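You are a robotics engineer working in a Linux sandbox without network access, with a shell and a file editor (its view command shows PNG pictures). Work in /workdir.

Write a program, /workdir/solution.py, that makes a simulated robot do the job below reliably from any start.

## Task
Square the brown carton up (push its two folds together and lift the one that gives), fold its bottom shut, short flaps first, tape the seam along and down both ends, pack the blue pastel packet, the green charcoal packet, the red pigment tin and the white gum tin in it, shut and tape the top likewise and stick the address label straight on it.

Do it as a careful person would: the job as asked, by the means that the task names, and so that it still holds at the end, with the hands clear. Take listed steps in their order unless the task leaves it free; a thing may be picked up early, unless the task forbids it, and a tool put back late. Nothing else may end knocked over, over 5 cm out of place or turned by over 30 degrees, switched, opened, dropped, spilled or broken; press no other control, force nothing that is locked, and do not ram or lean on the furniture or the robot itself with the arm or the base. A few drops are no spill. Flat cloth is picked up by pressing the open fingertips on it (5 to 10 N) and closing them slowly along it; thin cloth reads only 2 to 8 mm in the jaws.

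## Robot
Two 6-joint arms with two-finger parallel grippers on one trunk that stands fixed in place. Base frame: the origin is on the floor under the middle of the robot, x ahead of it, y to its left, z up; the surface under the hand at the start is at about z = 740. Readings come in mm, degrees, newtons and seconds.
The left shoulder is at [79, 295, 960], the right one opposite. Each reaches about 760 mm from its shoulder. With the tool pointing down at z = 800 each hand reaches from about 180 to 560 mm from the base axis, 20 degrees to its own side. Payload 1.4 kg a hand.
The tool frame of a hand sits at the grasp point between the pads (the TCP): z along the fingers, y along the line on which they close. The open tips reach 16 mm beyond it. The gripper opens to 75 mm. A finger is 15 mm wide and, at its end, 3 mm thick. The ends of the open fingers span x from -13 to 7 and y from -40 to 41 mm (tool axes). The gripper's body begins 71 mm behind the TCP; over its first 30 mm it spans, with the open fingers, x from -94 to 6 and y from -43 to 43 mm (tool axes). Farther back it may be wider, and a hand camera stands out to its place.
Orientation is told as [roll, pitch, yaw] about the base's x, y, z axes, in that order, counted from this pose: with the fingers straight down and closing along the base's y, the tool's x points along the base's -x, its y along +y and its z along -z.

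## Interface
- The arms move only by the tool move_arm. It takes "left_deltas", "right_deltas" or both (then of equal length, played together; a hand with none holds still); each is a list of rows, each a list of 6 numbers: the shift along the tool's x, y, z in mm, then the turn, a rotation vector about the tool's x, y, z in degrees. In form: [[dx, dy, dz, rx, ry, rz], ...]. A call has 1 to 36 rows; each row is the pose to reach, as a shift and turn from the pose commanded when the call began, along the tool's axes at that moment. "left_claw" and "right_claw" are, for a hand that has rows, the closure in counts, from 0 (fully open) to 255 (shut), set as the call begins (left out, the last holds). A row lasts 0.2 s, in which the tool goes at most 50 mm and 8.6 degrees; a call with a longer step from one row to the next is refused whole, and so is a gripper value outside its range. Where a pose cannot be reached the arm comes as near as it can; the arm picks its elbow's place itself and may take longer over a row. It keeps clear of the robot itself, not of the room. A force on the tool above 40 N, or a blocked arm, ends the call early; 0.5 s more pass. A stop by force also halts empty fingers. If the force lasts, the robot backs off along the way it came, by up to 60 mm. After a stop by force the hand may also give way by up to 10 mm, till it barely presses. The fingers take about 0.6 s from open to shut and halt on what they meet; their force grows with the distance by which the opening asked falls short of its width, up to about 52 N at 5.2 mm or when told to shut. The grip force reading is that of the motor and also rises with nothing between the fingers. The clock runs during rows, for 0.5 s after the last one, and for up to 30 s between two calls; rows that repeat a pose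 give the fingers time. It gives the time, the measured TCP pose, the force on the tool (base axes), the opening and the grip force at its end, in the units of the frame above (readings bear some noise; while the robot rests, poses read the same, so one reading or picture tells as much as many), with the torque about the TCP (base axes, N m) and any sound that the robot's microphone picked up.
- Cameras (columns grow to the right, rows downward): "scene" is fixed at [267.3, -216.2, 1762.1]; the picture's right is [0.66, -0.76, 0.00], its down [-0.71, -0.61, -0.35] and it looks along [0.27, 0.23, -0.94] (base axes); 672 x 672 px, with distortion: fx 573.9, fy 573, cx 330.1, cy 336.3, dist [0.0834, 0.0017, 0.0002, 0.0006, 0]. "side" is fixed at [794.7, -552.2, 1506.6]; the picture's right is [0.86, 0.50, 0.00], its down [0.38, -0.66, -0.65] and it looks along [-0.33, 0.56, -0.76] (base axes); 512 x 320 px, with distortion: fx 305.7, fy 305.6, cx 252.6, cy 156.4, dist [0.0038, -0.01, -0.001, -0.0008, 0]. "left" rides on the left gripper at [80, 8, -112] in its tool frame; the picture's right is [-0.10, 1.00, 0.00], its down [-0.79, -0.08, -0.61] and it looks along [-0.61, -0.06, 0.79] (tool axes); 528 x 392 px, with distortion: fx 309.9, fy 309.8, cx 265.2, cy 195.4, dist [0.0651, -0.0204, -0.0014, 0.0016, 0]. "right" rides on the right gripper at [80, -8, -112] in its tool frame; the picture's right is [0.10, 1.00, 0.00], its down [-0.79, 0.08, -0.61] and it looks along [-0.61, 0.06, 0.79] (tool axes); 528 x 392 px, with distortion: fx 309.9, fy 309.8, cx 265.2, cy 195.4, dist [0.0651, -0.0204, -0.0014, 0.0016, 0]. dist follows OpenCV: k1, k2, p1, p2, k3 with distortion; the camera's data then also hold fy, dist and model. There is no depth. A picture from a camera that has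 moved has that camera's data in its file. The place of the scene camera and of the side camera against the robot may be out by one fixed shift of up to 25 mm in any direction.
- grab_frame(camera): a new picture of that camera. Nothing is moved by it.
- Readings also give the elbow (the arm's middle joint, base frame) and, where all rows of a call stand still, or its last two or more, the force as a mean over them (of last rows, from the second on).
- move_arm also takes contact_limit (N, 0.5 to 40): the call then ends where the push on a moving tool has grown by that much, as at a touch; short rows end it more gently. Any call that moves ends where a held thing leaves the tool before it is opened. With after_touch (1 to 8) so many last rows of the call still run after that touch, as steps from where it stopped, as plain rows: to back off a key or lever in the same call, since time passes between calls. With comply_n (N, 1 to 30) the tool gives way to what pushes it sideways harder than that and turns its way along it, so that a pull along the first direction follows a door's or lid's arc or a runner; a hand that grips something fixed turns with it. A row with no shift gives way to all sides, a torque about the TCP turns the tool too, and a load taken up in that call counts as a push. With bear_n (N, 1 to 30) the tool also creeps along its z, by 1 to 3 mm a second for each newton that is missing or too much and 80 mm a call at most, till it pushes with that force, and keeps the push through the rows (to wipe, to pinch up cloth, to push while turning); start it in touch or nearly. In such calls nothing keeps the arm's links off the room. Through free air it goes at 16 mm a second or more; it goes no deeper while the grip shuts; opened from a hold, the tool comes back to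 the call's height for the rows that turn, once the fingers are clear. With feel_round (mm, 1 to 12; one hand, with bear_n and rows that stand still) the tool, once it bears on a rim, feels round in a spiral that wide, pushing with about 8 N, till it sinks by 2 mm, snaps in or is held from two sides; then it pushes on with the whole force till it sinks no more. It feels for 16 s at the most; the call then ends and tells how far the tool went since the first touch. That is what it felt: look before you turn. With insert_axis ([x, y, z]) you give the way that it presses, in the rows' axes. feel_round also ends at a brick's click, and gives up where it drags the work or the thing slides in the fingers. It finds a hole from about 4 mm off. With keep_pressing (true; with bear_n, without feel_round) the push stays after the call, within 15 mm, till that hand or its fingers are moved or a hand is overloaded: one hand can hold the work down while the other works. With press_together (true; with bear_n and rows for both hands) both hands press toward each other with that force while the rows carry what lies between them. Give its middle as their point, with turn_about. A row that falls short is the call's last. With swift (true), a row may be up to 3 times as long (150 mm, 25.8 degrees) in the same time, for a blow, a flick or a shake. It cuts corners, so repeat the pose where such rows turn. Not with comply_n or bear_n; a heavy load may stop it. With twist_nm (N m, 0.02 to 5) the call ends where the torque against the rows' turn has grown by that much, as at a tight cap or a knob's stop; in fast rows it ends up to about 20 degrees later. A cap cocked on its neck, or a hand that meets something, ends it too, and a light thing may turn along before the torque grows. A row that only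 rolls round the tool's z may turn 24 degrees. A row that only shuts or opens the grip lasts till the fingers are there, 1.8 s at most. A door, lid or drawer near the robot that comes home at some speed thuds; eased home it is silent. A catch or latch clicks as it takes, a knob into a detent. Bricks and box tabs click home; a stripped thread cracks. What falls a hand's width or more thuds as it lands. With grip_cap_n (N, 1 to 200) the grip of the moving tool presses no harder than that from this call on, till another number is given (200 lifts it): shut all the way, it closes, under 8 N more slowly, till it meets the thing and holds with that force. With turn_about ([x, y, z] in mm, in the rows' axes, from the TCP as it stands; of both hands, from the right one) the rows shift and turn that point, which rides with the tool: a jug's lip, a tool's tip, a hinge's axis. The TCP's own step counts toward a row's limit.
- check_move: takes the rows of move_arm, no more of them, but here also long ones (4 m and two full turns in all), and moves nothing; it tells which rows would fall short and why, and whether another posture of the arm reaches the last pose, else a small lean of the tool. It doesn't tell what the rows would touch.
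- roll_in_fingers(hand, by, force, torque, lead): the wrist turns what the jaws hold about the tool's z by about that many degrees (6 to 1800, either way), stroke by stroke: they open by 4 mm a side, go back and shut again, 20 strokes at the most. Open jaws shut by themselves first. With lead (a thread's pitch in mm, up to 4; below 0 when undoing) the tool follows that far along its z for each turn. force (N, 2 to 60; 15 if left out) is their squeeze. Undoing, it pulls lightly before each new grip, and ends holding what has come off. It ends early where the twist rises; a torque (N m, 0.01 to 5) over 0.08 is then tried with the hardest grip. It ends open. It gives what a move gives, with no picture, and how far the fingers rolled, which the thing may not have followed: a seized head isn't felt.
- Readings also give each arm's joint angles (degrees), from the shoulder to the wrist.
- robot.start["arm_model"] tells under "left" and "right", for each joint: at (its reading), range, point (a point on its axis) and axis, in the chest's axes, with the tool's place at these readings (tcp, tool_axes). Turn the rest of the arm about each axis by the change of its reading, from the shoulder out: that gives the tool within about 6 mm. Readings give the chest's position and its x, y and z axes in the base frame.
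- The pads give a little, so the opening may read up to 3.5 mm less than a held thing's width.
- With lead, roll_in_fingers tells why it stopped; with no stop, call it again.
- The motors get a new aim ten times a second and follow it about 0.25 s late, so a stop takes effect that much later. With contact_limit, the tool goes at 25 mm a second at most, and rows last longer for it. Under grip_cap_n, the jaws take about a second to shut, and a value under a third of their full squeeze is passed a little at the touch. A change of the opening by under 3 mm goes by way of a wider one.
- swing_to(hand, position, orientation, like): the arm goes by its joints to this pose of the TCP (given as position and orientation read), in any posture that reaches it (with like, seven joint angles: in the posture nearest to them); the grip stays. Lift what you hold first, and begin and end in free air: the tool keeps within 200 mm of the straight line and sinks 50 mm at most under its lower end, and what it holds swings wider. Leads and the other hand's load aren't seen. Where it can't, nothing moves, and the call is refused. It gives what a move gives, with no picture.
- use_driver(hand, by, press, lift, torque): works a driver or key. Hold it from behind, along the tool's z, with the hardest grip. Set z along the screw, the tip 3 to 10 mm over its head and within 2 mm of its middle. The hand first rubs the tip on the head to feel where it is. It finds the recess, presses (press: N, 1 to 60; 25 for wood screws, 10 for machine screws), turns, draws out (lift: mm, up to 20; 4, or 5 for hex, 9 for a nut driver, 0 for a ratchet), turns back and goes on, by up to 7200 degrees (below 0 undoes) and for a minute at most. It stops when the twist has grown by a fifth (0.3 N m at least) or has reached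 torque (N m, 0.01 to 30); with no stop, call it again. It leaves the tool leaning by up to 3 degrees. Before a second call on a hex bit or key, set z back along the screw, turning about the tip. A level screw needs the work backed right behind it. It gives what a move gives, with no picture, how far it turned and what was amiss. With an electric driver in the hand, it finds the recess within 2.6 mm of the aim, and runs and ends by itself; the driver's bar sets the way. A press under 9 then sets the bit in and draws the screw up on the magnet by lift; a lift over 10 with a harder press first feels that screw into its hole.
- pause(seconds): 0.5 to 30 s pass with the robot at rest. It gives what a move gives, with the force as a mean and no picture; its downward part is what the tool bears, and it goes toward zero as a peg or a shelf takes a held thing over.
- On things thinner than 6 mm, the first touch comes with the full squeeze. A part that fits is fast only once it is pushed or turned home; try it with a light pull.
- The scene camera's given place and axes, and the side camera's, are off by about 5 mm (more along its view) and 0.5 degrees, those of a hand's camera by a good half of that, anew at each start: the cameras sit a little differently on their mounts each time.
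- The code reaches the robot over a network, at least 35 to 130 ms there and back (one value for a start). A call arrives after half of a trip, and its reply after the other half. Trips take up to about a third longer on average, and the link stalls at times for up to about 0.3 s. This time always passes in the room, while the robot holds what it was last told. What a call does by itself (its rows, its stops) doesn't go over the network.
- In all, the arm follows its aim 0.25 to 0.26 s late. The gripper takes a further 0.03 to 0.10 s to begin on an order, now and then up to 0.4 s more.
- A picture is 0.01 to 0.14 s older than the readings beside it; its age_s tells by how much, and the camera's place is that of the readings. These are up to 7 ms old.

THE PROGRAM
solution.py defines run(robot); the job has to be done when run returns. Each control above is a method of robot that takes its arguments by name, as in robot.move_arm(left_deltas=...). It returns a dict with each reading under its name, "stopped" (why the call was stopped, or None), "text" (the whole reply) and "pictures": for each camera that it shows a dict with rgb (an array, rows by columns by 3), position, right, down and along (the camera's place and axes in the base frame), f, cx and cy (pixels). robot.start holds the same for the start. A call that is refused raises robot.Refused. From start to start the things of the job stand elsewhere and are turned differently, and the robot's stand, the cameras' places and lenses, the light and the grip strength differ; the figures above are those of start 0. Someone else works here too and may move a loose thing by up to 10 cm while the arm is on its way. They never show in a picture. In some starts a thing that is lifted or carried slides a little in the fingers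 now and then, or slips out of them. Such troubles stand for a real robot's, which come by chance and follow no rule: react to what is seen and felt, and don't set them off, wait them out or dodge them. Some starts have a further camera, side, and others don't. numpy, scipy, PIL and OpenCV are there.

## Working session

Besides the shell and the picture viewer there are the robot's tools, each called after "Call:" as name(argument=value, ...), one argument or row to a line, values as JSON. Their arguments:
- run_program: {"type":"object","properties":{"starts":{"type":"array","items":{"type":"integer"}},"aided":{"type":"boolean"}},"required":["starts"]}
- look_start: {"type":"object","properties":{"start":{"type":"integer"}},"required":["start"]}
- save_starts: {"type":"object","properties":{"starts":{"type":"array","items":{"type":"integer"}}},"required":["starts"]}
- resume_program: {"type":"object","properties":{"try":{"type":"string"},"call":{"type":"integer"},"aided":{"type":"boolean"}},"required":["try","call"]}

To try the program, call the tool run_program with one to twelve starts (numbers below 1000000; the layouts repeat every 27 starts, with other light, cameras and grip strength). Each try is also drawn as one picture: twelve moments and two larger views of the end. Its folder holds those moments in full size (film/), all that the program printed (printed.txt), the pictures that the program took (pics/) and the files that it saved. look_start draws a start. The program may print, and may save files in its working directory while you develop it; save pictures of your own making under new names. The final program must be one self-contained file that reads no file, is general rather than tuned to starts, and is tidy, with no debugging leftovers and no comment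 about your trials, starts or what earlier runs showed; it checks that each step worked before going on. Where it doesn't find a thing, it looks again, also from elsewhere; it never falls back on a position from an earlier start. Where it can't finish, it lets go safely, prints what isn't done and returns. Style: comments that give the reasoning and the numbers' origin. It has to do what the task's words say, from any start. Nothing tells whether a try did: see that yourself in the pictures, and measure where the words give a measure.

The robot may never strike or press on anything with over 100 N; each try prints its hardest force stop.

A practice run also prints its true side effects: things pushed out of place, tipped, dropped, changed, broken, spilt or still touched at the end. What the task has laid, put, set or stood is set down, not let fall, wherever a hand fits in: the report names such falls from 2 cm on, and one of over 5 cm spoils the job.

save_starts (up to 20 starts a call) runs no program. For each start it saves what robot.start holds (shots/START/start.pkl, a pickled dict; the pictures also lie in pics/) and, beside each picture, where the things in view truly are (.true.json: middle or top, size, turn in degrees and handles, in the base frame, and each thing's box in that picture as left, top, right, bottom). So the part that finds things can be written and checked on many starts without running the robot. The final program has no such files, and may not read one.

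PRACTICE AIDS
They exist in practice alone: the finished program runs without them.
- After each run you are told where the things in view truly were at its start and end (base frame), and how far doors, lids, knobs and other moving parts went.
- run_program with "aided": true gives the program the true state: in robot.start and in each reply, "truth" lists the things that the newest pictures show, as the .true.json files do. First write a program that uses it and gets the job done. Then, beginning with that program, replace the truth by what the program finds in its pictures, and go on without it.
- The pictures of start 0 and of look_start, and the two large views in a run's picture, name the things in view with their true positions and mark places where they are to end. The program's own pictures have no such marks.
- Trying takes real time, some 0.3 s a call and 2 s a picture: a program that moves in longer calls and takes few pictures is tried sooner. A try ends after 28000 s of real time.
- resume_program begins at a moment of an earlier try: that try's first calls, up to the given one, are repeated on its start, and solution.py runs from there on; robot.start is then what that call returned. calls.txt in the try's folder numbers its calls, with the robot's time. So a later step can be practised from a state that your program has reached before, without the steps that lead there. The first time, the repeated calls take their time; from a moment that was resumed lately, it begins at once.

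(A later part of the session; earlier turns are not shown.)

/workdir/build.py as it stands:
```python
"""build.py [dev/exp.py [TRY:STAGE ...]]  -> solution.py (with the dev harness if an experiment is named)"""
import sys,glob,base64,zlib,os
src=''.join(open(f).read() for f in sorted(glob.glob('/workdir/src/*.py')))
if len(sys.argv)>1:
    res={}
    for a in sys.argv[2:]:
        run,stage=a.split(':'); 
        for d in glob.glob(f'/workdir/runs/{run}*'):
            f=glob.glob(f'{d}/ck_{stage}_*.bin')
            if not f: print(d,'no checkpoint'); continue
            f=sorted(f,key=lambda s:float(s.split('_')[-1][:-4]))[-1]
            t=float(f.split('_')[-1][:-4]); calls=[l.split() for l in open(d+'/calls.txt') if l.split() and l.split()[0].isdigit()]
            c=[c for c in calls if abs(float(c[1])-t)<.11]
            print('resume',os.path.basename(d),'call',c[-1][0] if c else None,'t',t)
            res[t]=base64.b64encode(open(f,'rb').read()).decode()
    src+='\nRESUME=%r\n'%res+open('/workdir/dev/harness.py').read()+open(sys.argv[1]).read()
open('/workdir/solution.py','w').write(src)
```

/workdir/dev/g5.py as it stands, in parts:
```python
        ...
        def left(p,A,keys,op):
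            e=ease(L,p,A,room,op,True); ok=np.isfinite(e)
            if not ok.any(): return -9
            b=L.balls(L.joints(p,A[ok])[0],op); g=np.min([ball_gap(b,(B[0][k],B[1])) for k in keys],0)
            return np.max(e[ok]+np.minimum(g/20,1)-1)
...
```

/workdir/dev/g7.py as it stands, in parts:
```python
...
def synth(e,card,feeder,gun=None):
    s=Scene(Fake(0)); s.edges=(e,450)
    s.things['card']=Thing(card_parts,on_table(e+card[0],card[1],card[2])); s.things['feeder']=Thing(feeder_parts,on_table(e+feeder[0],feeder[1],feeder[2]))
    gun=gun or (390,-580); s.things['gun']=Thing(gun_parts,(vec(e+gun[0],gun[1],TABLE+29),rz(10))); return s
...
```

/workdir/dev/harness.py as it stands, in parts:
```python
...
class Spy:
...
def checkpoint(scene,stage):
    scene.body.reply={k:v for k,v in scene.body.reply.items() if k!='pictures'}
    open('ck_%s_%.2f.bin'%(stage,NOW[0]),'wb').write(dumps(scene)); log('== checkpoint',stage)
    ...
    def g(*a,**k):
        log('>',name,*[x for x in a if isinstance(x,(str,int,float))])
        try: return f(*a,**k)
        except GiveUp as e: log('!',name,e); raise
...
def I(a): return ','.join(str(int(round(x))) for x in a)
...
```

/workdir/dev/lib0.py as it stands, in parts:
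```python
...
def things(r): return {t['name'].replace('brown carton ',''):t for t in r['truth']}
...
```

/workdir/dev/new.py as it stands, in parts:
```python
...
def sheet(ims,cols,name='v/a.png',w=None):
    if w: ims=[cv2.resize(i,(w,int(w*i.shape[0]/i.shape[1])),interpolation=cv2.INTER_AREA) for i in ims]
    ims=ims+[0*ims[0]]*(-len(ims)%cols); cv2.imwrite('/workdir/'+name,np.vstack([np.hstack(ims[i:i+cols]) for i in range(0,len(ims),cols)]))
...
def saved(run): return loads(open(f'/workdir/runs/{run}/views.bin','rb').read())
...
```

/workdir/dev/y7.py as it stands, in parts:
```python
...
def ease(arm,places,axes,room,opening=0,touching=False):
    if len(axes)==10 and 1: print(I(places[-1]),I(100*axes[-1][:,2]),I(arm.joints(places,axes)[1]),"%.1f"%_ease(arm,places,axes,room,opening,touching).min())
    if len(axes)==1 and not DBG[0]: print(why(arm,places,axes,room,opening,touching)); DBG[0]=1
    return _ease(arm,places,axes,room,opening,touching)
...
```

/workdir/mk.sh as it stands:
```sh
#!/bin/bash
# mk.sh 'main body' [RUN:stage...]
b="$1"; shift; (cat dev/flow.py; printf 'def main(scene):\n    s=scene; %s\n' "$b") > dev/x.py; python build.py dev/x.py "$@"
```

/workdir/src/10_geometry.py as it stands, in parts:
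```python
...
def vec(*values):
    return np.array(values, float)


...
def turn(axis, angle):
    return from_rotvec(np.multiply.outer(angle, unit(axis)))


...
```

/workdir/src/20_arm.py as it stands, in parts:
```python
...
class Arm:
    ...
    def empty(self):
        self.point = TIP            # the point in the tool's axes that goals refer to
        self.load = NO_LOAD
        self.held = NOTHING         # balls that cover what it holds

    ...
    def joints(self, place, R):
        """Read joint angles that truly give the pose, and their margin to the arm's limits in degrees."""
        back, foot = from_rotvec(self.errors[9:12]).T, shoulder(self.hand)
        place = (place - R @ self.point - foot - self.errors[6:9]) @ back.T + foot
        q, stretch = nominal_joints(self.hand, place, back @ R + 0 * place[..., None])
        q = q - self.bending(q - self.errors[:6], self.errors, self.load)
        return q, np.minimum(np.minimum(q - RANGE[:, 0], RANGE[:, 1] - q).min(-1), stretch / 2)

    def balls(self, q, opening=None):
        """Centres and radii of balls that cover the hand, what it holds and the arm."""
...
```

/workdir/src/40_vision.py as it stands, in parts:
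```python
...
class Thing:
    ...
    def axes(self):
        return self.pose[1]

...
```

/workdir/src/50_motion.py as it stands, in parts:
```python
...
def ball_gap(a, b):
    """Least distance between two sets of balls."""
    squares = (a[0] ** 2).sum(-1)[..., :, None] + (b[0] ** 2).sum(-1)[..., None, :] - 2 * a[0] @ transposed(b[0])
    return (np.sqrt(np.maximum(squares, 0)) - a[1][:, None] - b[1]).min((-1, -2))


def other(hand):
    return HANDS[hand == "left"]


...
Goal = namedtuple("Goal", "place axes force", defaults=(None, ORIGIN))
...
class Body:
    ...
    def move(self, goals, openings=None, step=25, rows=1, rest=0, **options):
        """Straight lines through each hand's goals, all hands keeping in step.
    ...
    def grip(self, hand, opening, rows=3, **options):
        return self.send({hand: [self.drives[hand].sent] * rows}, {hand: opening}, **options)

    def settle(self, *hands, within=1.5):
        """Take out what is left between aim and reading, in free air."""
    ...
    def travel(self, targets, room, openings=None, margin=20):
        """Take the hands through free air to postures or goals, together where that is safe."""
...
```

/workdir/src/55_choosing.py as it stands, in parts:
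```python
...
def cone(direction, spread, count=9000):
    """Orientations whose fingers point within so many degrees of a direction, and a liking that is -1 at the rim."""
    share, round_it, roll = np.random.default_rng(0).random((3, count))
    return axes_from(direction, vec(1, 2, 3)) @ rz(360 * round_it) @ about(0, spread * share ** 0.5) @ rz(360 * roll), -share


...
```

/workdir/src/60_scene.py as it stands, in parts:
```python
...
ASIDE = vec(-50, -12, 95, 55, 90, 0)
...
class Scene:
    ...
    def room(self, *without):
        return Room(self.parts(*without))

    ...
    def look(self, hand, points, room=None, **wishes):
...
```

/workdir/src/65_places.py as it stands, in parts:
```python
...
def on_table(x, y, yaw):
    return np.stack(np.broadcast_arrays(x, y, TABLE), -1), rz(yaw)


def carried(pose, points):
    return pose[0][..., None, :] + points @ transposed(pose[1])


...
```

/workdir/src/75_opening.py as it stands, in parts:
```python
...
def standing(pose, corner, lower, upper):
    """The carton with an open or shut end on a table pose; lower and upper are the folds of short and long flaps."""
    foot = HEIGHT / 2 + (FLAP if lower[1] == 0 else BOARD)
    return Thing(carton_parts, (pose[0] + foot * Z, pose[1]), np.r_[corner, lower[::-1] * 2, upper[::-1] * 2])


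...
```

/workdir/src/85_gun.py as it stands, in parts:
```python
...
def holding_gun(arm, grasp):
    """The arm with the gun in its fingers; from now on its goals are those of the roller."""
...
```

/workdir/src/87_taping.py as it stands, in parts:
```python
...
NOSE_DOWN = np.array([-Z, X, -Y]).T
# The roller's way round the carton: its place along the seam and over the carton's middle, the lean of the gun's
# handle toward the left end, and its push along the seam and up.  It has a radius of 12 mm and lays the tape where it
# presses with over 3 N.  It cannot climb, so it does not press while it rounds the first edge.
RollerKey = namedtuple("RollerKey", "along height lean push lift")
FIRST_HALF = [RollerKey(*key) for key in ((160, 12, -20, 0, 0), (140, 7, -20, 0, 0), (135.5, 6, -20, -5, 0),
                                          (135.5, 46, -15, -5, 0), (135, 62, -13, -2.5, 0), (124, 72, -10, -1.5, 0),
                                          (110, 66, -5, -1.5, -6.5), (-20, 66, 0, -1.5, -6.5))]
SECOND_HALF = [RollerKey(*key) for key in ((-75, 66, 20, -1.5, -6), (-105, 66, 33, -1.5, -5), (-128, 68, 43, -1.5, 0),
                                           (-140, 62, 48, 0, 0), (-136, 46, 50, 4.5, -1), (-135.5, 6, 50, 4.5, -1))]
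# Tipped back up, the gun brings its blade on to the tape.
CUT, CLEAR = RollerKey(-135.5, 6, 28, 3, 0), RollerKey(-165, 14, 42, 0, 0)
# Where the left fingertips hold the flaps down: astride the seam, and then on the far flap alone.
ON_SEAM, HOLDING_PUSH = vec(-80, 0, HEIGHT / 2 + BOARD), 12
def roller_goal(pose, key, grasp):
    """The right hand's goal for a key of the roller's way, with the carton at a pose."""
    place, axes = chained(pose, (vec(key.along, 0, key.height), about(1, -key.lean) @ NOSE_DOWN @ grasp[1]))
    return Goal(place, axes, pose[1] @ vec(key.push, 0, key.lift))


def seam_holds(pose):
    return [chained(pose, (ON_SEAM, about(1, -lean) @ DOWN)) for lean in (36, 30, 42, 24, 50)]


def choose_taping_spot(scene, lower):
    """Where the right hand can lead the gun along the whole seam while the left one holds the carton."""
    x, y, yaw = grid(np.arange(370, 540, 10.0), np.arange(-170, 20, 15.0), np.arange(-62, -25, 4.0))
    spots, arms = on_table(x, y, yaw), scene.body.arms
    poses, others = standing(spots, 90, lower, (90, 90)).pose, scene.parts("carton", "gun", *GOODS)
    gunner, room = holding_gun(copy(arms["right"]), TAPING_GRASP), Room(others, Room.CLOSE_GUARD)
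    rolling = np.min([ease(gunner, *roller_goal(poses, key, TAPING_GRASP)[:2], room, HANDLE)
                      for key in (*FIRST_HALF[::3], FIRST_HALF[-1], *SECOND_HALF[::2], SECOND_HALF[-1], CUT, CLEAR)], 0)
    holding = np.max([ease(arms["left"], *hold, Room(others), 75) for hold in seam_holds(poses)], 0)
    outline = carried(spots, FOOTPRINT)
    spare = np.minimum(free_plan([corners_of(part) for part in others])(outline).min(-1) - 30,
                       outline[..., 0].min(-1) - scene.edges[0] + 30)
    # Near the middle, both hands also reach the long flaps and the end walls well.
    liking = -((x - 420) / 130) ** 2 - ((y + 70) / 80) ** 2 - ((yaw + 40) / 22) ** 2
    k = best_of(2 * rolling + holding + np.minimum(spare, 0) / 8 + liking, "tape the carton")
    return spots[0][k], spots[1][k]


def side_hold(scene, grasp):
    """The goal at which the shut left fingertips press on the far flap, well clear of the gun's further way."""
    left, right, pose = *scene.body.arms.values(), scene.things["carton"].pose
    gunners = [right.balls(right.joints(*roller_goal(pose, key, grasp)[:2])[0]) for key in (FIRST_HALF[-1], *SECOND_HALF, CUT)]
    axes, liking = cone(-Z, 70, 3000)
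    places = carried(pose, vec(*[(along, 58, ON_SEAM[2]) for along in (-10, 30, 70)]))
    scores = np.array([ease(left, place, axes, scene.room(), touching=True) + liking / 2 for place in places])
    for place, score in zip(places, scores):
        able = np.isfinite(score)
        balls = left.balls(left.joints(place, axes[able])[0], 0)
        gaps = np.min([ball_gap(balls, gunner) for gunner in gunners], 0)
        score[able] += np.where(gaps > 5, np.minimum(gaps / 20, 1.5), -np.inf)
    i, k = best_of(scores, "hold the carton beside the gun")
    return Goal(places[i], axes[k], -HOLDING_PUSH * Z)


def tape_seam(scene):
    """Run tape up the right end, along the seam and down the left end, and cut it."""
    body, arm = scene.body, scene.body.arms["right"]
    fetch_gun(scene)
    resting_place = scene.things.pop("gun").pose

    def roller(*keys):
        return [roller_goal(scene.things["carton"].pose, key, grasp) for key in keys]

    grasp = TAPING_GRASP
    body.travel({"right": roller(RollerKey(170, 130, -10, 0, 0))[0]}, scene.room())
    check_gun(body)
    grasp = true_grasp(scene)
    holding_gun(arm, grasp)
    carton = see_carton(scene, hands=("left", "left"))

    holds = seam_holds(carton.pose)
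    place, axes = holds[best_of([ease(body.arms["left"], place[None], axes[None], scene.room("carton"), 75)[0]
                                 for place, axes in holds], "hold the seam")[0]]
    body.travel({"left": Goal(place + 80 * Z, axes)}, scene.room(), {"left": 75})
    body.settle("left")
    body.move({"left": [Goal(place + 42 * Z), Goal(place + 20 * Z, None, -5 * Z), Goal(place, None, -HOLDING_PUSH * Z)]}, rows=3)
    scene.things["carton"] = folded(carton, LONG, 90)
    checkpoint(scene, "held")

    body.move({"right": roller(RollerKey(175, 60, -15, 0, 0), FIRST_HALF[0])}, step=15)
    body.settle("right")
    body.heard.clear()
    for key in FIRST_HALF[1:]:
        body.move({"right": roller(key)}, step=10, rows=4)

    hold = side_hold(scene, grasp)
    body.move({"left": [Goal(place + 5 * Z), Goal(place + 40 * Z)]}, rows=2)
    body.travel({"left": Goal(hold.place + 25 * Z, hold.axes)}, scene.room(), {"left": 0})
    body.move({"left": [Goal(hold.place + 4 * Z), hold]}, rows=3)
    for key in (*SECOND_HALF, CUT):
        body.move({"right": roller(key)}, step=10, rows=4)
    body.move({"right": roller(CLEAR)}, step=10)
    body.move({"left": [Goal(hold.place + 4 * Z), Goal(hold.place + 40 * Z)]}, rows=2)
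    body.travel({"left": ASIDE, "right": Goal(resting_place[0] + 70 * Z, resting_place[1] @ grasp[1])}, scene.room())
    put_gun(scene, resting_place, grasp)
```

Call:
resume_program(
  try="043_start5",
  call=275,
  aided=true,
)

```text
start 5: the program ran to its end; ended at 541 s after 100 calls; force stops 0; side effects: none; picture: runs/045_start5/film.png
truly, at the start (base frame, mm): brown carton middle [515.0, -101.0, 742.0], turned -89.0 degrees; blue pastel packet middle [484.0, 115.0, 752.0], turned 65.0 degrees; brown carton inside top [470.0, -102.0, 828.0], turned -89.0 degrees; green charcoal packet middle [400.0, 133.0, 751.0], turned 95.0 degrees; red pigment tin middle [655.0, 101.0, 761.0], turned -96.0 degrees; white gum tin middle [640.0, 170.0, 758.0], turned -20.0 degrees; address label middle [763.0, 154.0, 815.0], turned -55.0 degrees; brown carton left bottom flap middle [425.0, -67.0, 749.0], turned to 0.0 degrees (shut 90.0, open 0.0); brown carton front bottom flap middle [421.0, -102.0, 742.0], turned to 0.0 degrees (shut 90.0, open 0.0); brown carton back bottom flap middle [423.0, -272.0, 752.0], turned to 0.0 degrees (shut 90.0, open 0.0); brown carton left wall middle [515.0, -66.0, 749.0], turned to 2.0 degrees (shut 90.0, open 0.0); brown carton right bottom flap middle [427.0, -307.0, 745.0], turned to -0.0 degrees (shut 90.0, open 0.0); brown carton back wall middle [517.0, -271.0, 752.0], turned to 178.0 degrees (shut 90.0, open 0.0); brown carton right wall middle [517.0, -306.0, 745.0], turned to 2.0 degrees (shut 90.0, open 0.0); brown carton left top flap middle [604.0, -65.0, 749.0], turned to 0.0 degrees (shut 90.0, open 0.0); brown carton front top flap middle [609.0, -100.0, 742.0], turned to 0.0 degrees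 (shut 90.0, open 0.0)
truly, at the end (base frame, mm): brown carton middle [416.0, -142.0, 876.0], turned -41.0 degrees; blue pastel packet middle [479.0, 366.0, 752.0], turned 76.0 degrees; green charcoal packet middle [452.0, 473.0, 751.0], turned -179.0 degrees; red pigment tin middle [444.0, 265.0, 761.0], turned -23.0 degrees; white gum tin middle [405.0, 405.0, 758.0], turned -19.0 degrees; address label middle [763.0, 154.0, 815.0], turned -55.0 degrees; red tape gun middle [539.0, -564.0, 769.0], turned 29.0 degrees
truly, parts that move: brown carton left bottom flap turns from 90 (shut) to 0 (open) degrees: 0 at the start, 0 to 101.4 on the way, 101.4 at the end; brown carton front bottom flap turns from 90 (shut) to 0 (open) degrees: 0 at the start, 0 to 90.6 on the way, 90.6 at the end; brown carton back bottom flap turns from 90 (shut) to 0 (open) degrees: 0 at the start, 0 to 89.4 on the way, 89.4 at the end; brown carton left wall turns from 90 (shut) to 0 (open) degrees: 2 at the start, 2 to 91.4 on the way, 91.3 at the end; brown carton right bottom flap turns from 90 (shut) to 0 (open) degrees: -0 at the start, -0 to 100.6 on the way, 100.5 at the end; brown carton back wall turns from 90 (shut) to 0 (open) degrees: 178 at the start, 88.6 to 178 on the way, 88.7 at the end; brown carton right wall turns from 90 (shut) to 0 (open) degrees: 2 at the start, 2 to 91.4 on the way, 91.3 at the end; brown carton left top flap turns from 90 (shut) to 0 (open) degrees: 0 at the start, 0 to 0.9 on the way, 0.9 at the end
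```

```bash
cd /workdir && cut -c1-130 runs/045_start5/log.txt | sed -n '/> true_grasp/,$p'
```

```text
458.8 > true_grasp
466.1 fit 2 share 0.62 [ 663.6 -228.3 1168.4] 177.1 moved [0. 0. 0.] [ 0.1  0.7  3.8  2.7  1.1 -1. ]
466.1 > see_carton
471.4 fit 2 share 0.64 [483.1 -78.3 876.5] -40.7 moved [ 0.2 -0.7  0. ] [ 91.4   0.    0.    0.    0.   50.9  98.7  51.5 101.3]
479.8  L 423,-21,927 e 1,5,-4 F 1,-1,-14 | c 469,-77,876 hd -40 up 0,-100,0 bbf=88 fbf=90 lbf=101 lw=91 rbf=101
479.8 == checkpoint held
482.8  roller 150,4,16 tilt 91 phi -20 e -4,0,-4 F 1,-2,2 c 469,-77/-40 f 91,89
487.6  roller 141,3,14 tilt 92 phi -19 e 3,1,0 F 0,2,1 c 469,-77/-40 f 91,89
489.1 heard rip
489.1  roller 135,6,15 tilt 91 phi -21 e -1,3,4 F -6,3,-1 c 469,-77/-40 f 91,89
490.6 heard rip
490.6  roller 135,2,46 tilt 91 phi -14 e -1,-1,-5 F -5,2,-2 c 469,-77/-40 f 91,89
492.0 heard rip
492.0  roller 116,-2,65 tilt 90 phi -15 e -18,-4,-3 F -1,1,0 c 469,-77/-40 f 91,89
493.5  roller 102,-3,74 tilt 90 phi -13 e -19,-7,-2 F -1,2,-3 c 469,-77/-40 f 91,89
495.0 heard rip
495.0  roller 87,-3,64 tilt 89 phi -9 e -19,-7,-9 F 0,3,-8 c 469,-77/-40 f 91,89
498.2 heard rip, rip
498.2  roller -35,3,64 tilt 90 phi -2 e -12,-6,-8 F -1,3,-9 c 469,-77/-40 f 91,89
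498.2 > side_hold
500.2  L 429,-25,973 e 7,1,3 F -2,3,5 | c 469,-77,876 hd -40 up 0,-100,0 bbf=89 fbf=91 lbf=101 lw=91 rbf=101 rw=91
506.0  L 508,-30,926 e -5,-2,-4 F 0,0,-10 | c 469,-77,876 hd -40 up 0,-100,0 bbf=89 fbf=91 lbf=101 lw=91 rbf=101 rw=91
507.9 heard rip
507.9  roller -95,6,65 tilt 90 phi 17 e -16,-3,-8 F 0,-1,-5 c 469,-77/-40 f 91,89
509.4 heard rip
509.4  roller -136,-13,26 tilt 83 phi 29 e -26,-18,-38 F 1,-2,0 c 469,-77/-40 f 91,89
510.9  roller -151,14,65 tilt 90 phi 40 e -19,6,-6 F -1,-2,2 c 469,-77/-40 f 91,89
512.4  roller -141,8,67 tilt 90 phi 48 e 2,2,2 F -1,-2,2 c 469,-77/-40 f 91,89
514.0 heard rip
514.0  roller -96,-15,63 tilt 88 phi 56 e 43,-24,17 F 0,0,-1 c 469,-77/-40 f 91,89
515.7  roller -81,-15,62 tilt 91 phi 60 e 58,-20,55 F 0,0,-6 c 470,-76/-40 f 91,89
517.4 heard rip
517.4  roller -84,13,65 tilt 96 phi 34 e 54,11,54 F 0,4,-8 c 472,-74/-40 f 91,89
518.8 heard rip
518.8  roller -169,9,23 tilt 90 phi 43 e 1,7,6 F -1,-2,2 c 472,-74/-40 f 91,89
520.5  L 511,-30,961 e -2,-2,-10 F -1,2,1 | c 471,-75,876 hd -40 up 0,-100,0 bbf=89 btf=2 fbf=91 lbf=101 lw=91 rbf=100 rw=91
528.7 heard snap
529.9 > put_gun
531.5  R 697,-533,782 e -3,-1,-1 F 1,0,1 
536.0  R 702,-534,773 e 1,-2,4 F 0,0,1 
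537.4  R 521,-600,755 e 1,-1,-1 F 1,0,-2 
540.8  R 526,-601,829 e 7,-2,3 F -1,1,2 
540.8 fit 1 share 0.73 [ 704.1 -537.7  769. ] 28.7 moved [ 3.3 -4.8  0. ] 
540.8 == checkpoint taped
540.8 taped 
```

```bash
cd /workdir && python - <<'E'
p='/workdir/src/87_taping.py'; s=open(p).read()
i=s.index("# The roller's way round"); j=s.index("# Where the left fingertips")
s=s[:i]+'''# The roller's way round the carton: its place along the seam and over the carton's middle, the lean of the gun's
# handle toward the left end, and its push along the seam and up.  It has a radius of 12 mm and lays the tape where it
# presses with over 3 N.  The arm is too soft to follow an edge, so each push fades out toward a place just round it.
RollerKey = namedtuple("RollerKey", "along height lean push lift")
FIRST_HALF = [RollerKey(*key) for key in ((160, 10, -20, 0, 0), (141, 3, -20, 0, 0), (135.5, 2, -20, -5, 0),
                                          (135.5, 42, -15, -5, 0), (117, 69, -10, 0, 0), (113, 66, -8, 0, -6.5),
                                          (-20, 66, 0, 0, -6.5))]
SECOND_HALF = [RollerKey(*key) for key in ((-60, 66, 22, 0, -6), (-92, 66, 46, 0, -5.5), (-141, 36, 50, 0, 0),
                                           (-135.5, 32, 50, 4.5, 0), (-135.5, 2, 50, 4.5, -1))]
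# Tipped back up, the gun brings its blade on to the tape.
CUT, CLEAR = RollerKey(-135.5, 2, 28, 3, 0), RollerKey(-165, 10, 42, 0, 0)
'''+s[j:]
s=s.replace('''    checkpoint(scene, "held")
''','')
s=s.replace('''    for key in FIRST_HALF[1:]:
        body.move({"right": roller(key)}, step=10, rows=4)
''','''    roll(FIRST_HALF[1:])
''').replace('''    for key in (*SECOND_HALF, CUT):
        body.move({"right": roller(key)}, step=10, rows=4)
''','''    roll([*SECOND_HALF, CUT])
''').replace('''    grasp = TAPING_GRASP
    body.travel({"right": roller(''','''    def roll(keys):
        for key in keys:
            body.move({"right": roller(key)}, step=8, rows=4)
            if not key.push and not key.lift:
                body.settle("right", within=4)

    grasp = TAPING_GRASP
    body.travel({"right": roller(''')
s=s.replace("FIRST_HALF[::3], FIRST_HALF[-1], *SECOND_HALF[::2], SECOND_HALF[-1], CUT","FIRST_HALF[::2], *SECOND_HALF[1::3], CUT")
open(p,'w').write(s)
E
cat >> dev/flow.py <<'E'
def s_shots(s):
    c=s.things['carton']; V=[]
    for h,pts in(('right',[(125,0,0),(60,0,54),(125,60,54),(125,-60,54)]),('left',[(-125,0,0),(-60,0,54),(-125,60,54),(-125,-60,54)]),('left',[(-125,0,54),(125,0,54)])):
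        s.body.travel({other(h):ASIDE},s.room()); s.look(h,carried(c.pose,vec(*pts)),distances=(220,330))
E
./mk.sh "stages(s,*FIRST,('ready',s_ready),('taped',s_tape)); s_shots(s)" 043:ready
```

```text
resume 043_start5 call 275 t 434.1
```

Call:
resume_program(
  try="043_start5",
  call=275,
)

```text
start 5: the program ran to its end; ended at 504 s after 62 calls; force stops 0; side effects: parcel gun is still touched; picture: runs/046_start5/film.png
truly, at the start (base frame, mm): brown carton middle [515.0, -101.0, 742.0], turned -89.0 degrees; blue pastel packet middle [484.0, 115.0, 752.0], turned 65.0 degrees; brown carton inside top [470.0, -102.0, 828.0], turned -89.0 degrees; green charcoal packet middle [400.0, 133.0, 751.0], turned 95.0 degrees; red pigment tin middle [655.0, 101.0, 761.0], turned -96.0 degrees; white gum tin middle [640.0, 170.0, 758.0], turned -20.0 degrees; address label middle [763.0, 154.0, 815.0], turned -55.0 degrees; brown carton left bottom flap middle [425.0, -67.0, 749.0], turned to 0.0 degrees (shut 90.0, open 0.0); brown carton front bottom flap middle [421.0, -102.0, 742.0], turned to 0.0 degrees (shut 90.0, open 0.0); brown carton back bottom flap middle [423.0, -272.0, 752.0], turned to 0.0 degrees (shut 90.0, open 0.0); brown carton left wall middle [515.0, -66.0, 749.0], turned to 2.0 degrees (shut 90.0, open 0.0); brown carton right bottom flap middle [427.0, -307.0, 745.0], turned to -0.0 degrees (shut 90.0, open 0.0); brown carton back wall middle [517.0, -271.0, 752.0], turned to 178.0 degrees (shut 90.0, open 0.0); brown carton right wall middle [517.0, -306.0, 745.0], turned to 2.0 degrees (shut 90.0, open 0.0); brown carton left top flap middle [604.0, -65.0, 749.0], turned to 0.0 degrees (shut 90.0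, open 0.0); brown carton front top flap middle [609.0, -100.0, 742.0], turned to 0.0 degrees (shut 90.0, open 0.0)
truly, at the end (base frame, mm): brown carton middle [414.0, -145.0, 876.0], turned -41.0 degrees; blue pastel packet middle [479.0, 366.0, 752.0], turned 76.0 degrees; brown carton inside top [470.0, -79.0, 921.0], turned -41.0 degrees; green charcoal packet middle [452.0, 473.0, 751.0], turned -179.0 degrees; red pigment tin middle [444.0, 265.0, 761.0], turned -23.0 degrees; white gum tin middle [405.0, 405.0, 758.0], turned -19.0 degrees; address label middle [763.0, 154.0, 815.0], turned -55.0 degrees; red tape gun middle [494.0, -100.0, 1080.0], turned 140.0 degrees; brown carton left bottom flap middle [409.0, -26.0, 915.0], turned to 101.4 degrees (shut 90.0, open 0.0); brown carton back bottom flap middle [495.0, -44.0, 927.0], turned to 90.6 degrees (shut 90.0, open 0.0); brown carton left wall middle [376.0, 1.0, 876.0], turned to 91.3 degrees (shut 90.0, open 0.0); brown carton front bottom flap middle [442.0, -112.0, 927.0], turned to 90.6 degrees (shut 90.0, open 0.0); brown carton back wall middle [524.0, -11.0, 876.0], turned to 88.7 degrees (shut 90.0, open 0.0); brown carton right bottom flap middle [528.0, -130.0, 915.0], turned to 100.6 degrees (shut 90.0, open 0.0); brown carton left top flap middle [377.0, 1.0, 787.0], turned to 0.9 degrees (shut 90.0, open 0.0); brown carton back top flap middle [524.0, -10.0, 783.0], turned to -0.5 degrees (shut 90.0, open 0.0)
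truly, parts that move: brown carton left bottom flap turns from 90 (shut) to 0 (open) degrees: 0 at the start, 0 to 101.4 on the way, 101.4 at the end; brown carton front bottom flap turns from 90 (shut) to 0 (open) degrees: 0 at the start, 0 to 90.6 on the way, 90.6 at the end; brown carton back bottom flap turns from 90 (shut) to 0 (open) degrees: 0 at the start, 0 to 90.7 on the way, 90.6 at the end; brown carton left wall turns from 90 (shut) to 0 (open) degrees: 2 at the start, 2 to 91.4 on the way, 91.3 at the end; brown carton right bottom flap turns from 90 (shut) to 0 (open) degrees: -0 at the start, -0 to 100.6 on the way, 100.6 at the end; brown carton back wall turns from 90 (shut) to 0 (open) degrees: 178 at the start, 88.6 to 178 on the way, 88.7 at the end; brown carton right wall turns from 90 (shut) to 0 (open) degrees: 2 at the start, 2 to 91.4 on the way, 91.3 at the end; brown carton left top flap turns from 90 (shut) to 0 (open) degrees: 0 at the start, 0 to 0.9 on the way, 0.9 at the end
FAILED at 504.3     raise GiveUp("no free way for the " + " and ".join(targets) + " hand")
<run_path>.GiveUp: no free way for the left hand
```

```bash
cd /workdir && python - <<'E'
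p='/workdir/src/87_taping.py'; s=open(p).read()
s=s.replace('''    body.move({"left": [Goal(place + 5 * Z), Goal(place + 40 * Z)]}, rows=2)
    body.travel({"left": Goal(hold.place + 25 * Z, hold.axes)}, scene.room(), {"left": 0})''','''    body.move({"left": [Goal(place + 5 * Z), Goal(place + 40 * Z)]}, rows=2)
    body.grip("left", 0)
    body.travel({"left": Goal(hold.place + 25 * Z, hold.axes)}, scene.room())''')
s=s.replace('''        balls = left.balls(left.joints(place, axes[able])[0], 0)
        gaps = np.min([ball_gap(balls, gunner) for gunner in gunners], 0)
        score[able] += np.where(gaps > 5, np.minimum(gaps / 20, 1.5), -np.inf)''','''        down, over = (left.balls(left.joints(place + up * Z, axes[able])[0], 0) for up in (0, 25))
        gaps = np.min([ball_gap(over, gunners[0]), *[ball_gap(down, gunner) for gunner in gunners]], 0)
        score[able] += np.where(gaps > 8, np.minimum(gaps / 15, 3), -np.inf)''')
open(p,'w').write(s)
E
cat > dev/g11.py <<'E'
sys_=__import__('sys'); sys_.argv=['x']; exec(open('/workdir/dev/g7.py').read())
for e in(190,230,290,368):
  s=synth(e,(422,-150,-90),(340,150,-90)); o=str(e)
  for lower in((0,0),(90,90)):
    sp=choose_taping_spot(s,lower); c=s.things['carton']=standing(sp,90,lower,(100,90)); R=holding_gun(s.body.arms['right'],TAPING_GRASP); Lf=s.body.arms['left']
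    G=[R.balls(R.joints(*roller_goal(c.pose,k,TAPING_GRASP)[:2])[0]) for k in FIRST_HALF+SECOND_HALF+[CUT]]
    h=side_hold(s,TAPING_GRASP); q,m=Lf.joints(*h[:2]); B=Lf.balls(q,0)
    holds=seam_holds(c.pose); sc=[ease(Lf,p[None],a[None],s.room('carton'),75)[0] for p,a in holds]; B0=Lf.balls(Lf.joints(*holds[np.argmax(sc)])[0],75)
    o+=' | seam %d %.1f gap %d side u%d lean %d m%d gaps %s'%(np.argmax(sc),max(sc),ball_gap(B0,G[6]),(h.place-c.place)@c.axes[:,0],np.degrees(np.arccos(-h.axes[2,2])),m,I([ball_gap(B,g) for g in G[6:]]))
    s.body.arms['right'].empty()
  print(o)
E
python dev/g11.py
```

```text
Traceback (most recent call last):
  File "/workdir/dev/g11.py", line 7, in <module>
    h=side_hold(s,TAPING_GRASP); q,m=Lf.joints(*h[:2]); B=Lf.balls(q,0)
  File "/workdir/src/87_taping.py", line 61, in side_hold
    i, k = best_of(scores, "hold the carton beside the gun")
           ~~~~~~~^^^^^^^^^^^^^^^^^^^^^^^^^^^^^^^^^^^^^^^^^^
  File "/workdir/src/55_choosing.py", line 30, in best_of
    raise GiveUp(f"no posture was found to {what}")
x.GiveUp: no posture was found to hold the carton beside the gun
```

```bash
cd /workdir && cat > dev/g11.py <<'E'
sys_=__import__('sys'); sys_.argv=['x']; exec(open('/workdir/dev/g7.py').read())
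C,lk=cone(-Z,78,4000)
def best(s,c,keys):
    R=holding_gun(copy(s.body.arms['right']),TAPING_GRASP); Lf=s.body.arms['left']
    G=[R.balls(R.joints(*roller_goal(c.pose,k,TAPING_GRASP)[:2])[0]) for k in keys]; o=[]
    for u in(-90,-30,30,90):
        p=carried(c.pose,vec(u,68,54))[0]; e=ease(Lf,p,C,s.room(),0,True); ok=e>-1.2
        if not ok.any(): o.append('-'); continue
        B=Lf.balls(Lf.joints(p,C[ok])[0],0); g=np.array([ball_gap(B,x) for x in G]); k=g.min(0).argmax()
        o.append('%d@%d(%d)'%(g[:,k].min(),g[:,k].argmin(),np.degrees(np.arccos(-C[ok][k][2,2]))))
    return ' '.join(o)
K=[FIRST_HALF[-1]]+SECOND_HALF+[CUT]
for e,x,y,h,lo in((190,420,-65,-50,0),(190,440,-95,-62,90),(190,440,-35,-50,90),(230,470,-65,-50,90),(290,440,-65,-42,0),(290,480,-65,-42,90),(290,480,-20,-34,90),(368,490,-65,-42,0)):
    s=synth(e,(422,-150,-90),(340,150,-90)); c=s.things['carton']=standing(on_table(x,y,h),90,(lo,lo),(100,90))
    print(e,x,y,h,lo,best(s,c,K))
E
python dev/g11.py
```

```text
190 420 -65 -50 0 32@3(66) 23@5(62) 15@5(66) -1@5(69)
190 440 -95 -62 90 19@2(65) -1@2(51) -21@2(35) -33@3(67)
190 440 -35 -50 90 37@2(63) 16@2(62) 3@3(66) -13@1(46)
230 470 -65 -50 90 37@2(68) 19@2(69) 0@2(66) -26@2(56)
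290 440 -65 -42 0 39@2(67) 40@0(70) 52@0(67) 34@5(66)
290 480 -65 -42 90 39@2(70) 39@0(70) 27@1(66) 12@3(66)
290 480 -20 -34 90 39@2(70) 40@0(74) 44@3(68) 34@5(66)
368 490 -65 -42 0 38@2(71) 39@0(67) 30@5(55) 17@1(66)
```

```bash
cd /workdir && python - <<'E'
p='/workdir/src/87_taping.py'; s=open(p).read()
i=s.index('    axes, liking = cone(-Z, 70, 3000)'); j=s.index('    for place, score in zip(places, scores)')
s=s[:i]+'''    (axes, liking), alongs = cone(-Z, 76, 4000), np.arange(-90, 40, 30)
    places = carried(pose, vec(*[(along, 65, ON_SEAM[2]) for along in alongs]))
    # Held down near its middle, the carton is the least apt to turn.
    scores = np.array([ease(left, place, axes, scene.room(), touching=True) + liking / 2 - abs(along) / 150
                       for place, along in zip(places, alongs)])
'''+s[j:]
s=s.replace("np.minimum(gaps / 15, 3)","np.minimum(gaps / 12, 3)").replace("Goal(places[i], axes[k], -HOLDING_PUSH * Z)","Goal(places[i], axes[k], -15 * Z)")
open(p,'w').write(s)
E
./mk.sh "stages(s,*FIRST,('ready',s_ready),('taped',s_tape)); s_shots(s)" 043:ready
```

```text
resume 043_start5 call 275 t 434.1
```

Call:
resume_program(
  try="043_start5",
  call=275,
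  aided=true,
)

```text
start 5: the program ran to its end; ended at 558 s after 105 calls; force stops 0; side effects: none; picture: runs/047_start5/film.png
truly, at the start (base frame, mm): brown carton middle [515.0, -101.0, 742.0], turned -89.0 degrees; blue pastel packet middle [484.0, 115.0, 752.0], turned 65.0 degrees; brown carton inside top [470.0, -102.0, 828.0], turned -89.0 degrees; green charcoal packet middle [400.0, 133.0, 751.0], turned 95.0 degrees; red pigment tin middle [655.0, 101.0, 761.0], turned -96.0 degrees; white gum tin middle [640.0, 170.0, 758.0], turned -20.0 degrees; address label middle [763.0, 154.0, 815.0], turned -55.0 degrees; brown carton left bottom flap middle [425.0, -67.0, 749.0], turned to 0.0 degrees (shut 90.0, open 0.0); brown carton front bottom flap middle [421.0, -102.0, 742.0], turned to 0.0 degrees (shut 90.0, open 0.0); brown carton back bottom flap middle [423.0, -272.0, 752.0], turned to 0.0 degrees (shut 90.0, open 0.0); brown carton left wall middle [515.0, -66.0, 749.0], turned to 2.0 degrees (shut 90.0, open 0.0); brown carton right bottom flap middle [427.0, -307.0, 745.0], turned to -0.0 degrees (shut 90.0, open 0.0); brown carton back wall middle [517.0, -271.0, 752.0], turned to 178.0 degrees (shut 90.0, open 0.0); brown carton right wall middle [517.0, -306.0, 745.0], turned to 2.0 degrees (shut 90.0, open 0.0); brown carton left top flap middle [604.0, -65.0, 749.0], turned to 0.0 degrees (shut 90.0, open 0.0); brown carton front top flap middle [609.0, -100.0, 742.0], turned to 0.0 degrees (shut 90.0, open 0.0)
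truly, at the end (base frame, mm): brown carton middle [414.0, -145.0, 876.0], turned -41.0 degrees; blue pastel packet middle [479.0, 366.0, 752.0], turned 76.0 degrees; brown carton inside top [471.0, -79.0, 921.0], turned -41.0 degrees; green charcoal packet middle [452.0, 473.0, 751.0], turned -179.0 degrees; red pigment tin middle [444.0, 265.0, 761.0], turned -23.0 degrees; white gum tin middle [405.0, 405.0, 758.0], turned -19.0 degrees; address label middle [763.0, 154.0, 815.0], turned -55.0 degrees; brown carton back bottom flap middle [496.0, -43.0, 927.0], turned to 90.6 degrees (shut 90.0, open 0.0); brown carton left bottom flap middle [410.0, -25.0, 915.0], turned to 101.4 degrees (shut 90.0, open 0.0); brown carton front bottom flap middle [443.0, -112.0, 927.0], turned to 90.6 degrees (shut 90.0, open 0.0); brown carton right bottom flap middle [529.0, -130.0, 915.0], turned to 100.6 degrees (shut 90.0, open 0.0); brown carton back wall middle [524.0, -10.0, 876.0], turned to 88.6 degrees (shut 90.0, open 0.0); brown carton left wall middle [377.0, 2.0, 876.0], turned to 91.4 degrees (shut 90.0, open 0.0); brown carton right wall middle [562.0, -157.0, 876.0], turned to 91.4 degrees (shut 90.0, open 0.0); brown carton back top flap middle [524.0, -10.0, 783.0], turned to 0.3 degrees (shut 90.0, open 0.0); brown carton left top flap middle [377.0, 2.0, 787.0], turned to 0.9 degrees (shut 90.0, open 0.0)
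truly, parts that move: brown carton left bottom flap turns from 90 (shut) to 0 (open) degrees: 0 at the start, 0 to 101.4 on the way, 101.4 at the end; brown carton front bottom flap turns from 90 (shut) to 0 (open) degrees: 0 at the start, 0 to 90.6 on the way, 90.6 at the end; brown carton back bottom flap turns from 90 (shut) to 0 (open) degrees: 0 at the start, 0 to 90.6 on the way, 90.6 at the end; brown carton left wall turns from 90 (shut) to 0 (open) degrees: 2 at the start, 2 to 91.4 on the way, 91.4 at the end; brown carton right bottom flap turns from 90 (shut) to 0 (open) degrees: -0 at the start, -0 to 100.6 on the way, 100.6 at the end; brown carton back wall turns from 90 (shut) to 0 (open) degrees: 178 at the start, 88.6 to 178 on the way, 88.6 at the end; brown carton right wall turns from 90 (shut) to 0 (open) degrees: 2 at the start, 2 to 91.4 on the way, 91.4 at the end; brown carton left top flap turns from 90 (shut) to 0 (open) degrees: 0 at the start, 0 to 0.9 on the way, 0.9 at the end
```

```bash
cd /workdir && cut -c1-130 runs/047_start5/log.txt | sed -n '/> true_grasp/,/put_gun/p'; cat > dev/shots.py <<'E'
exec(open('/workdir/dev/new.py').read())
V,T=saved(sys.argv[1]); n=int(sys.argv[2]); sheet([np.ascontiguousarray(v.rgb[:300,:,::-1]) for v,c,t in V[-n:]],min(n,3),w=440)
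E
python dev/shots.py 047_start5 3
```

```text
457.7 > true_grasp
464.8 fit 2 share 0.65 [ 662.6 -228.  1179.1] 177.4 moved [0. 0. 0.] [-1.2  1.   2.9  1.8  1.3 -0.5]
464.8 > see_carton
470.2 fit 2 share 0.64 [483.6 -77.8 876.5] -40.5 moved [ 0.8 -0.1  0. ] [ 91.4   0.    0.    0.    0.   50.9  98.7  51.7 101.2]
478.8  L 421,-22,927 e -2,4,-3 F 1,-1,-14 | c 469,-77,876 hd -40 up 0,-100,0 bbf=89 fbf=90 lbf=101 lw=91 rbf=101
481.8  roller 150,8,14 tilt 91 phi -20 e -5,0,-4 F 1,-2,2 c 469,-77/-40 f 90,90
486.4  roller 146,6,8 tilt 91 phi -19 e 5,0,1 F 0,2,1 c 469,-77/-40 f 91,90
488.9 heard rip
488.9  roller 136,6,9 tilt 91 phi -21 e -3,1,2 F -6,2,0 c 469,-77/-40 f 91,90
490.6 heard rip
490.6  roller 137,5,40 tilt 91 phi -14 e -3,0,-7 F -5,1,-2 c 469,-77/-40 f 91,91
492.5 heard rip
492.5  roller 117,1,70 tilt 91 phi -10 e 1,-3,-4 F 0,1,-2 c 469,-77/-40 f 91,90
494.9  roller 118,6,63 tilt 91 phi -7 e 6,0,-10 F 0,2,-7 c 469,-77/-40 f 91,90
499.0 heard rip, rip, rip
499.0  roller -15,6,64 tilt 90 phi 0 e 6,-2,-10 F 0,1,-6 c 469,-77/-40 f 91,90
499.0 > side_hold
501.5  L 428,-25,974 e 5,1,3 F -3,3,5 | c 469,-77,876 hd -40 up 0,-100,0 bbf=91 fbf=91 lbf=101 lw=91 rbf=101 rw=91
510.9  L 498,-8,925 e -5,1,-6 F 0,0,-13 | c 469,-77,876 hd -40 up 0,-100,0 bbf=90 fbf=91 lbf=101 lw=91 rbf=101
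512.6 heard rip
512.6  roller -70,6,63 tilt 90 phi 20 e -8,-4,-10 F 0,-2,-3 c 469,-77/-40 f 91,91
514.4 heard rip
514.4  roller -99,3,62 tilt 89 phi 45 e -5,-2,-8 F 0,-1,-3 c 469,-77/-40 f 91,91
516.6  roller -145,10,42 tilt 90 phi 50 e 0,1,0 F -1,-2,2 c 469,-77/-40 f 91,91
518.1  roller -134,11,42 tilt 90 phi 52 e 10,1,9 F 6,3,-2 c 469,-77/-40 f 91,91
519.5 heard rip
519.5  roller -134,5,8 tilt 90 phi 52 e 9,-4,5 F 3,-2,0 c 469,-77/-40 f 91,91
521.2 heard snap
521.2  roller -142,3,2 tilt 90 phi 27 e 3,-4,-2 F 3,3,-3 c 469,-77/-40 f 91,91
522.7  roller -172,9,10 tilt 90 phi 41 e -4,1,-3 F 0,-2,3 c 469,-77/-40 f 91,91
524.5  L 502,-11,980 e -1,-2,9 F -1,1,0 | c 469,-77,876 hd -40 up 0,-100,0 bbf=91 fbf=91 lbf=101 lw=91 rbf=101 rw=91
534.4 > put_gun
```

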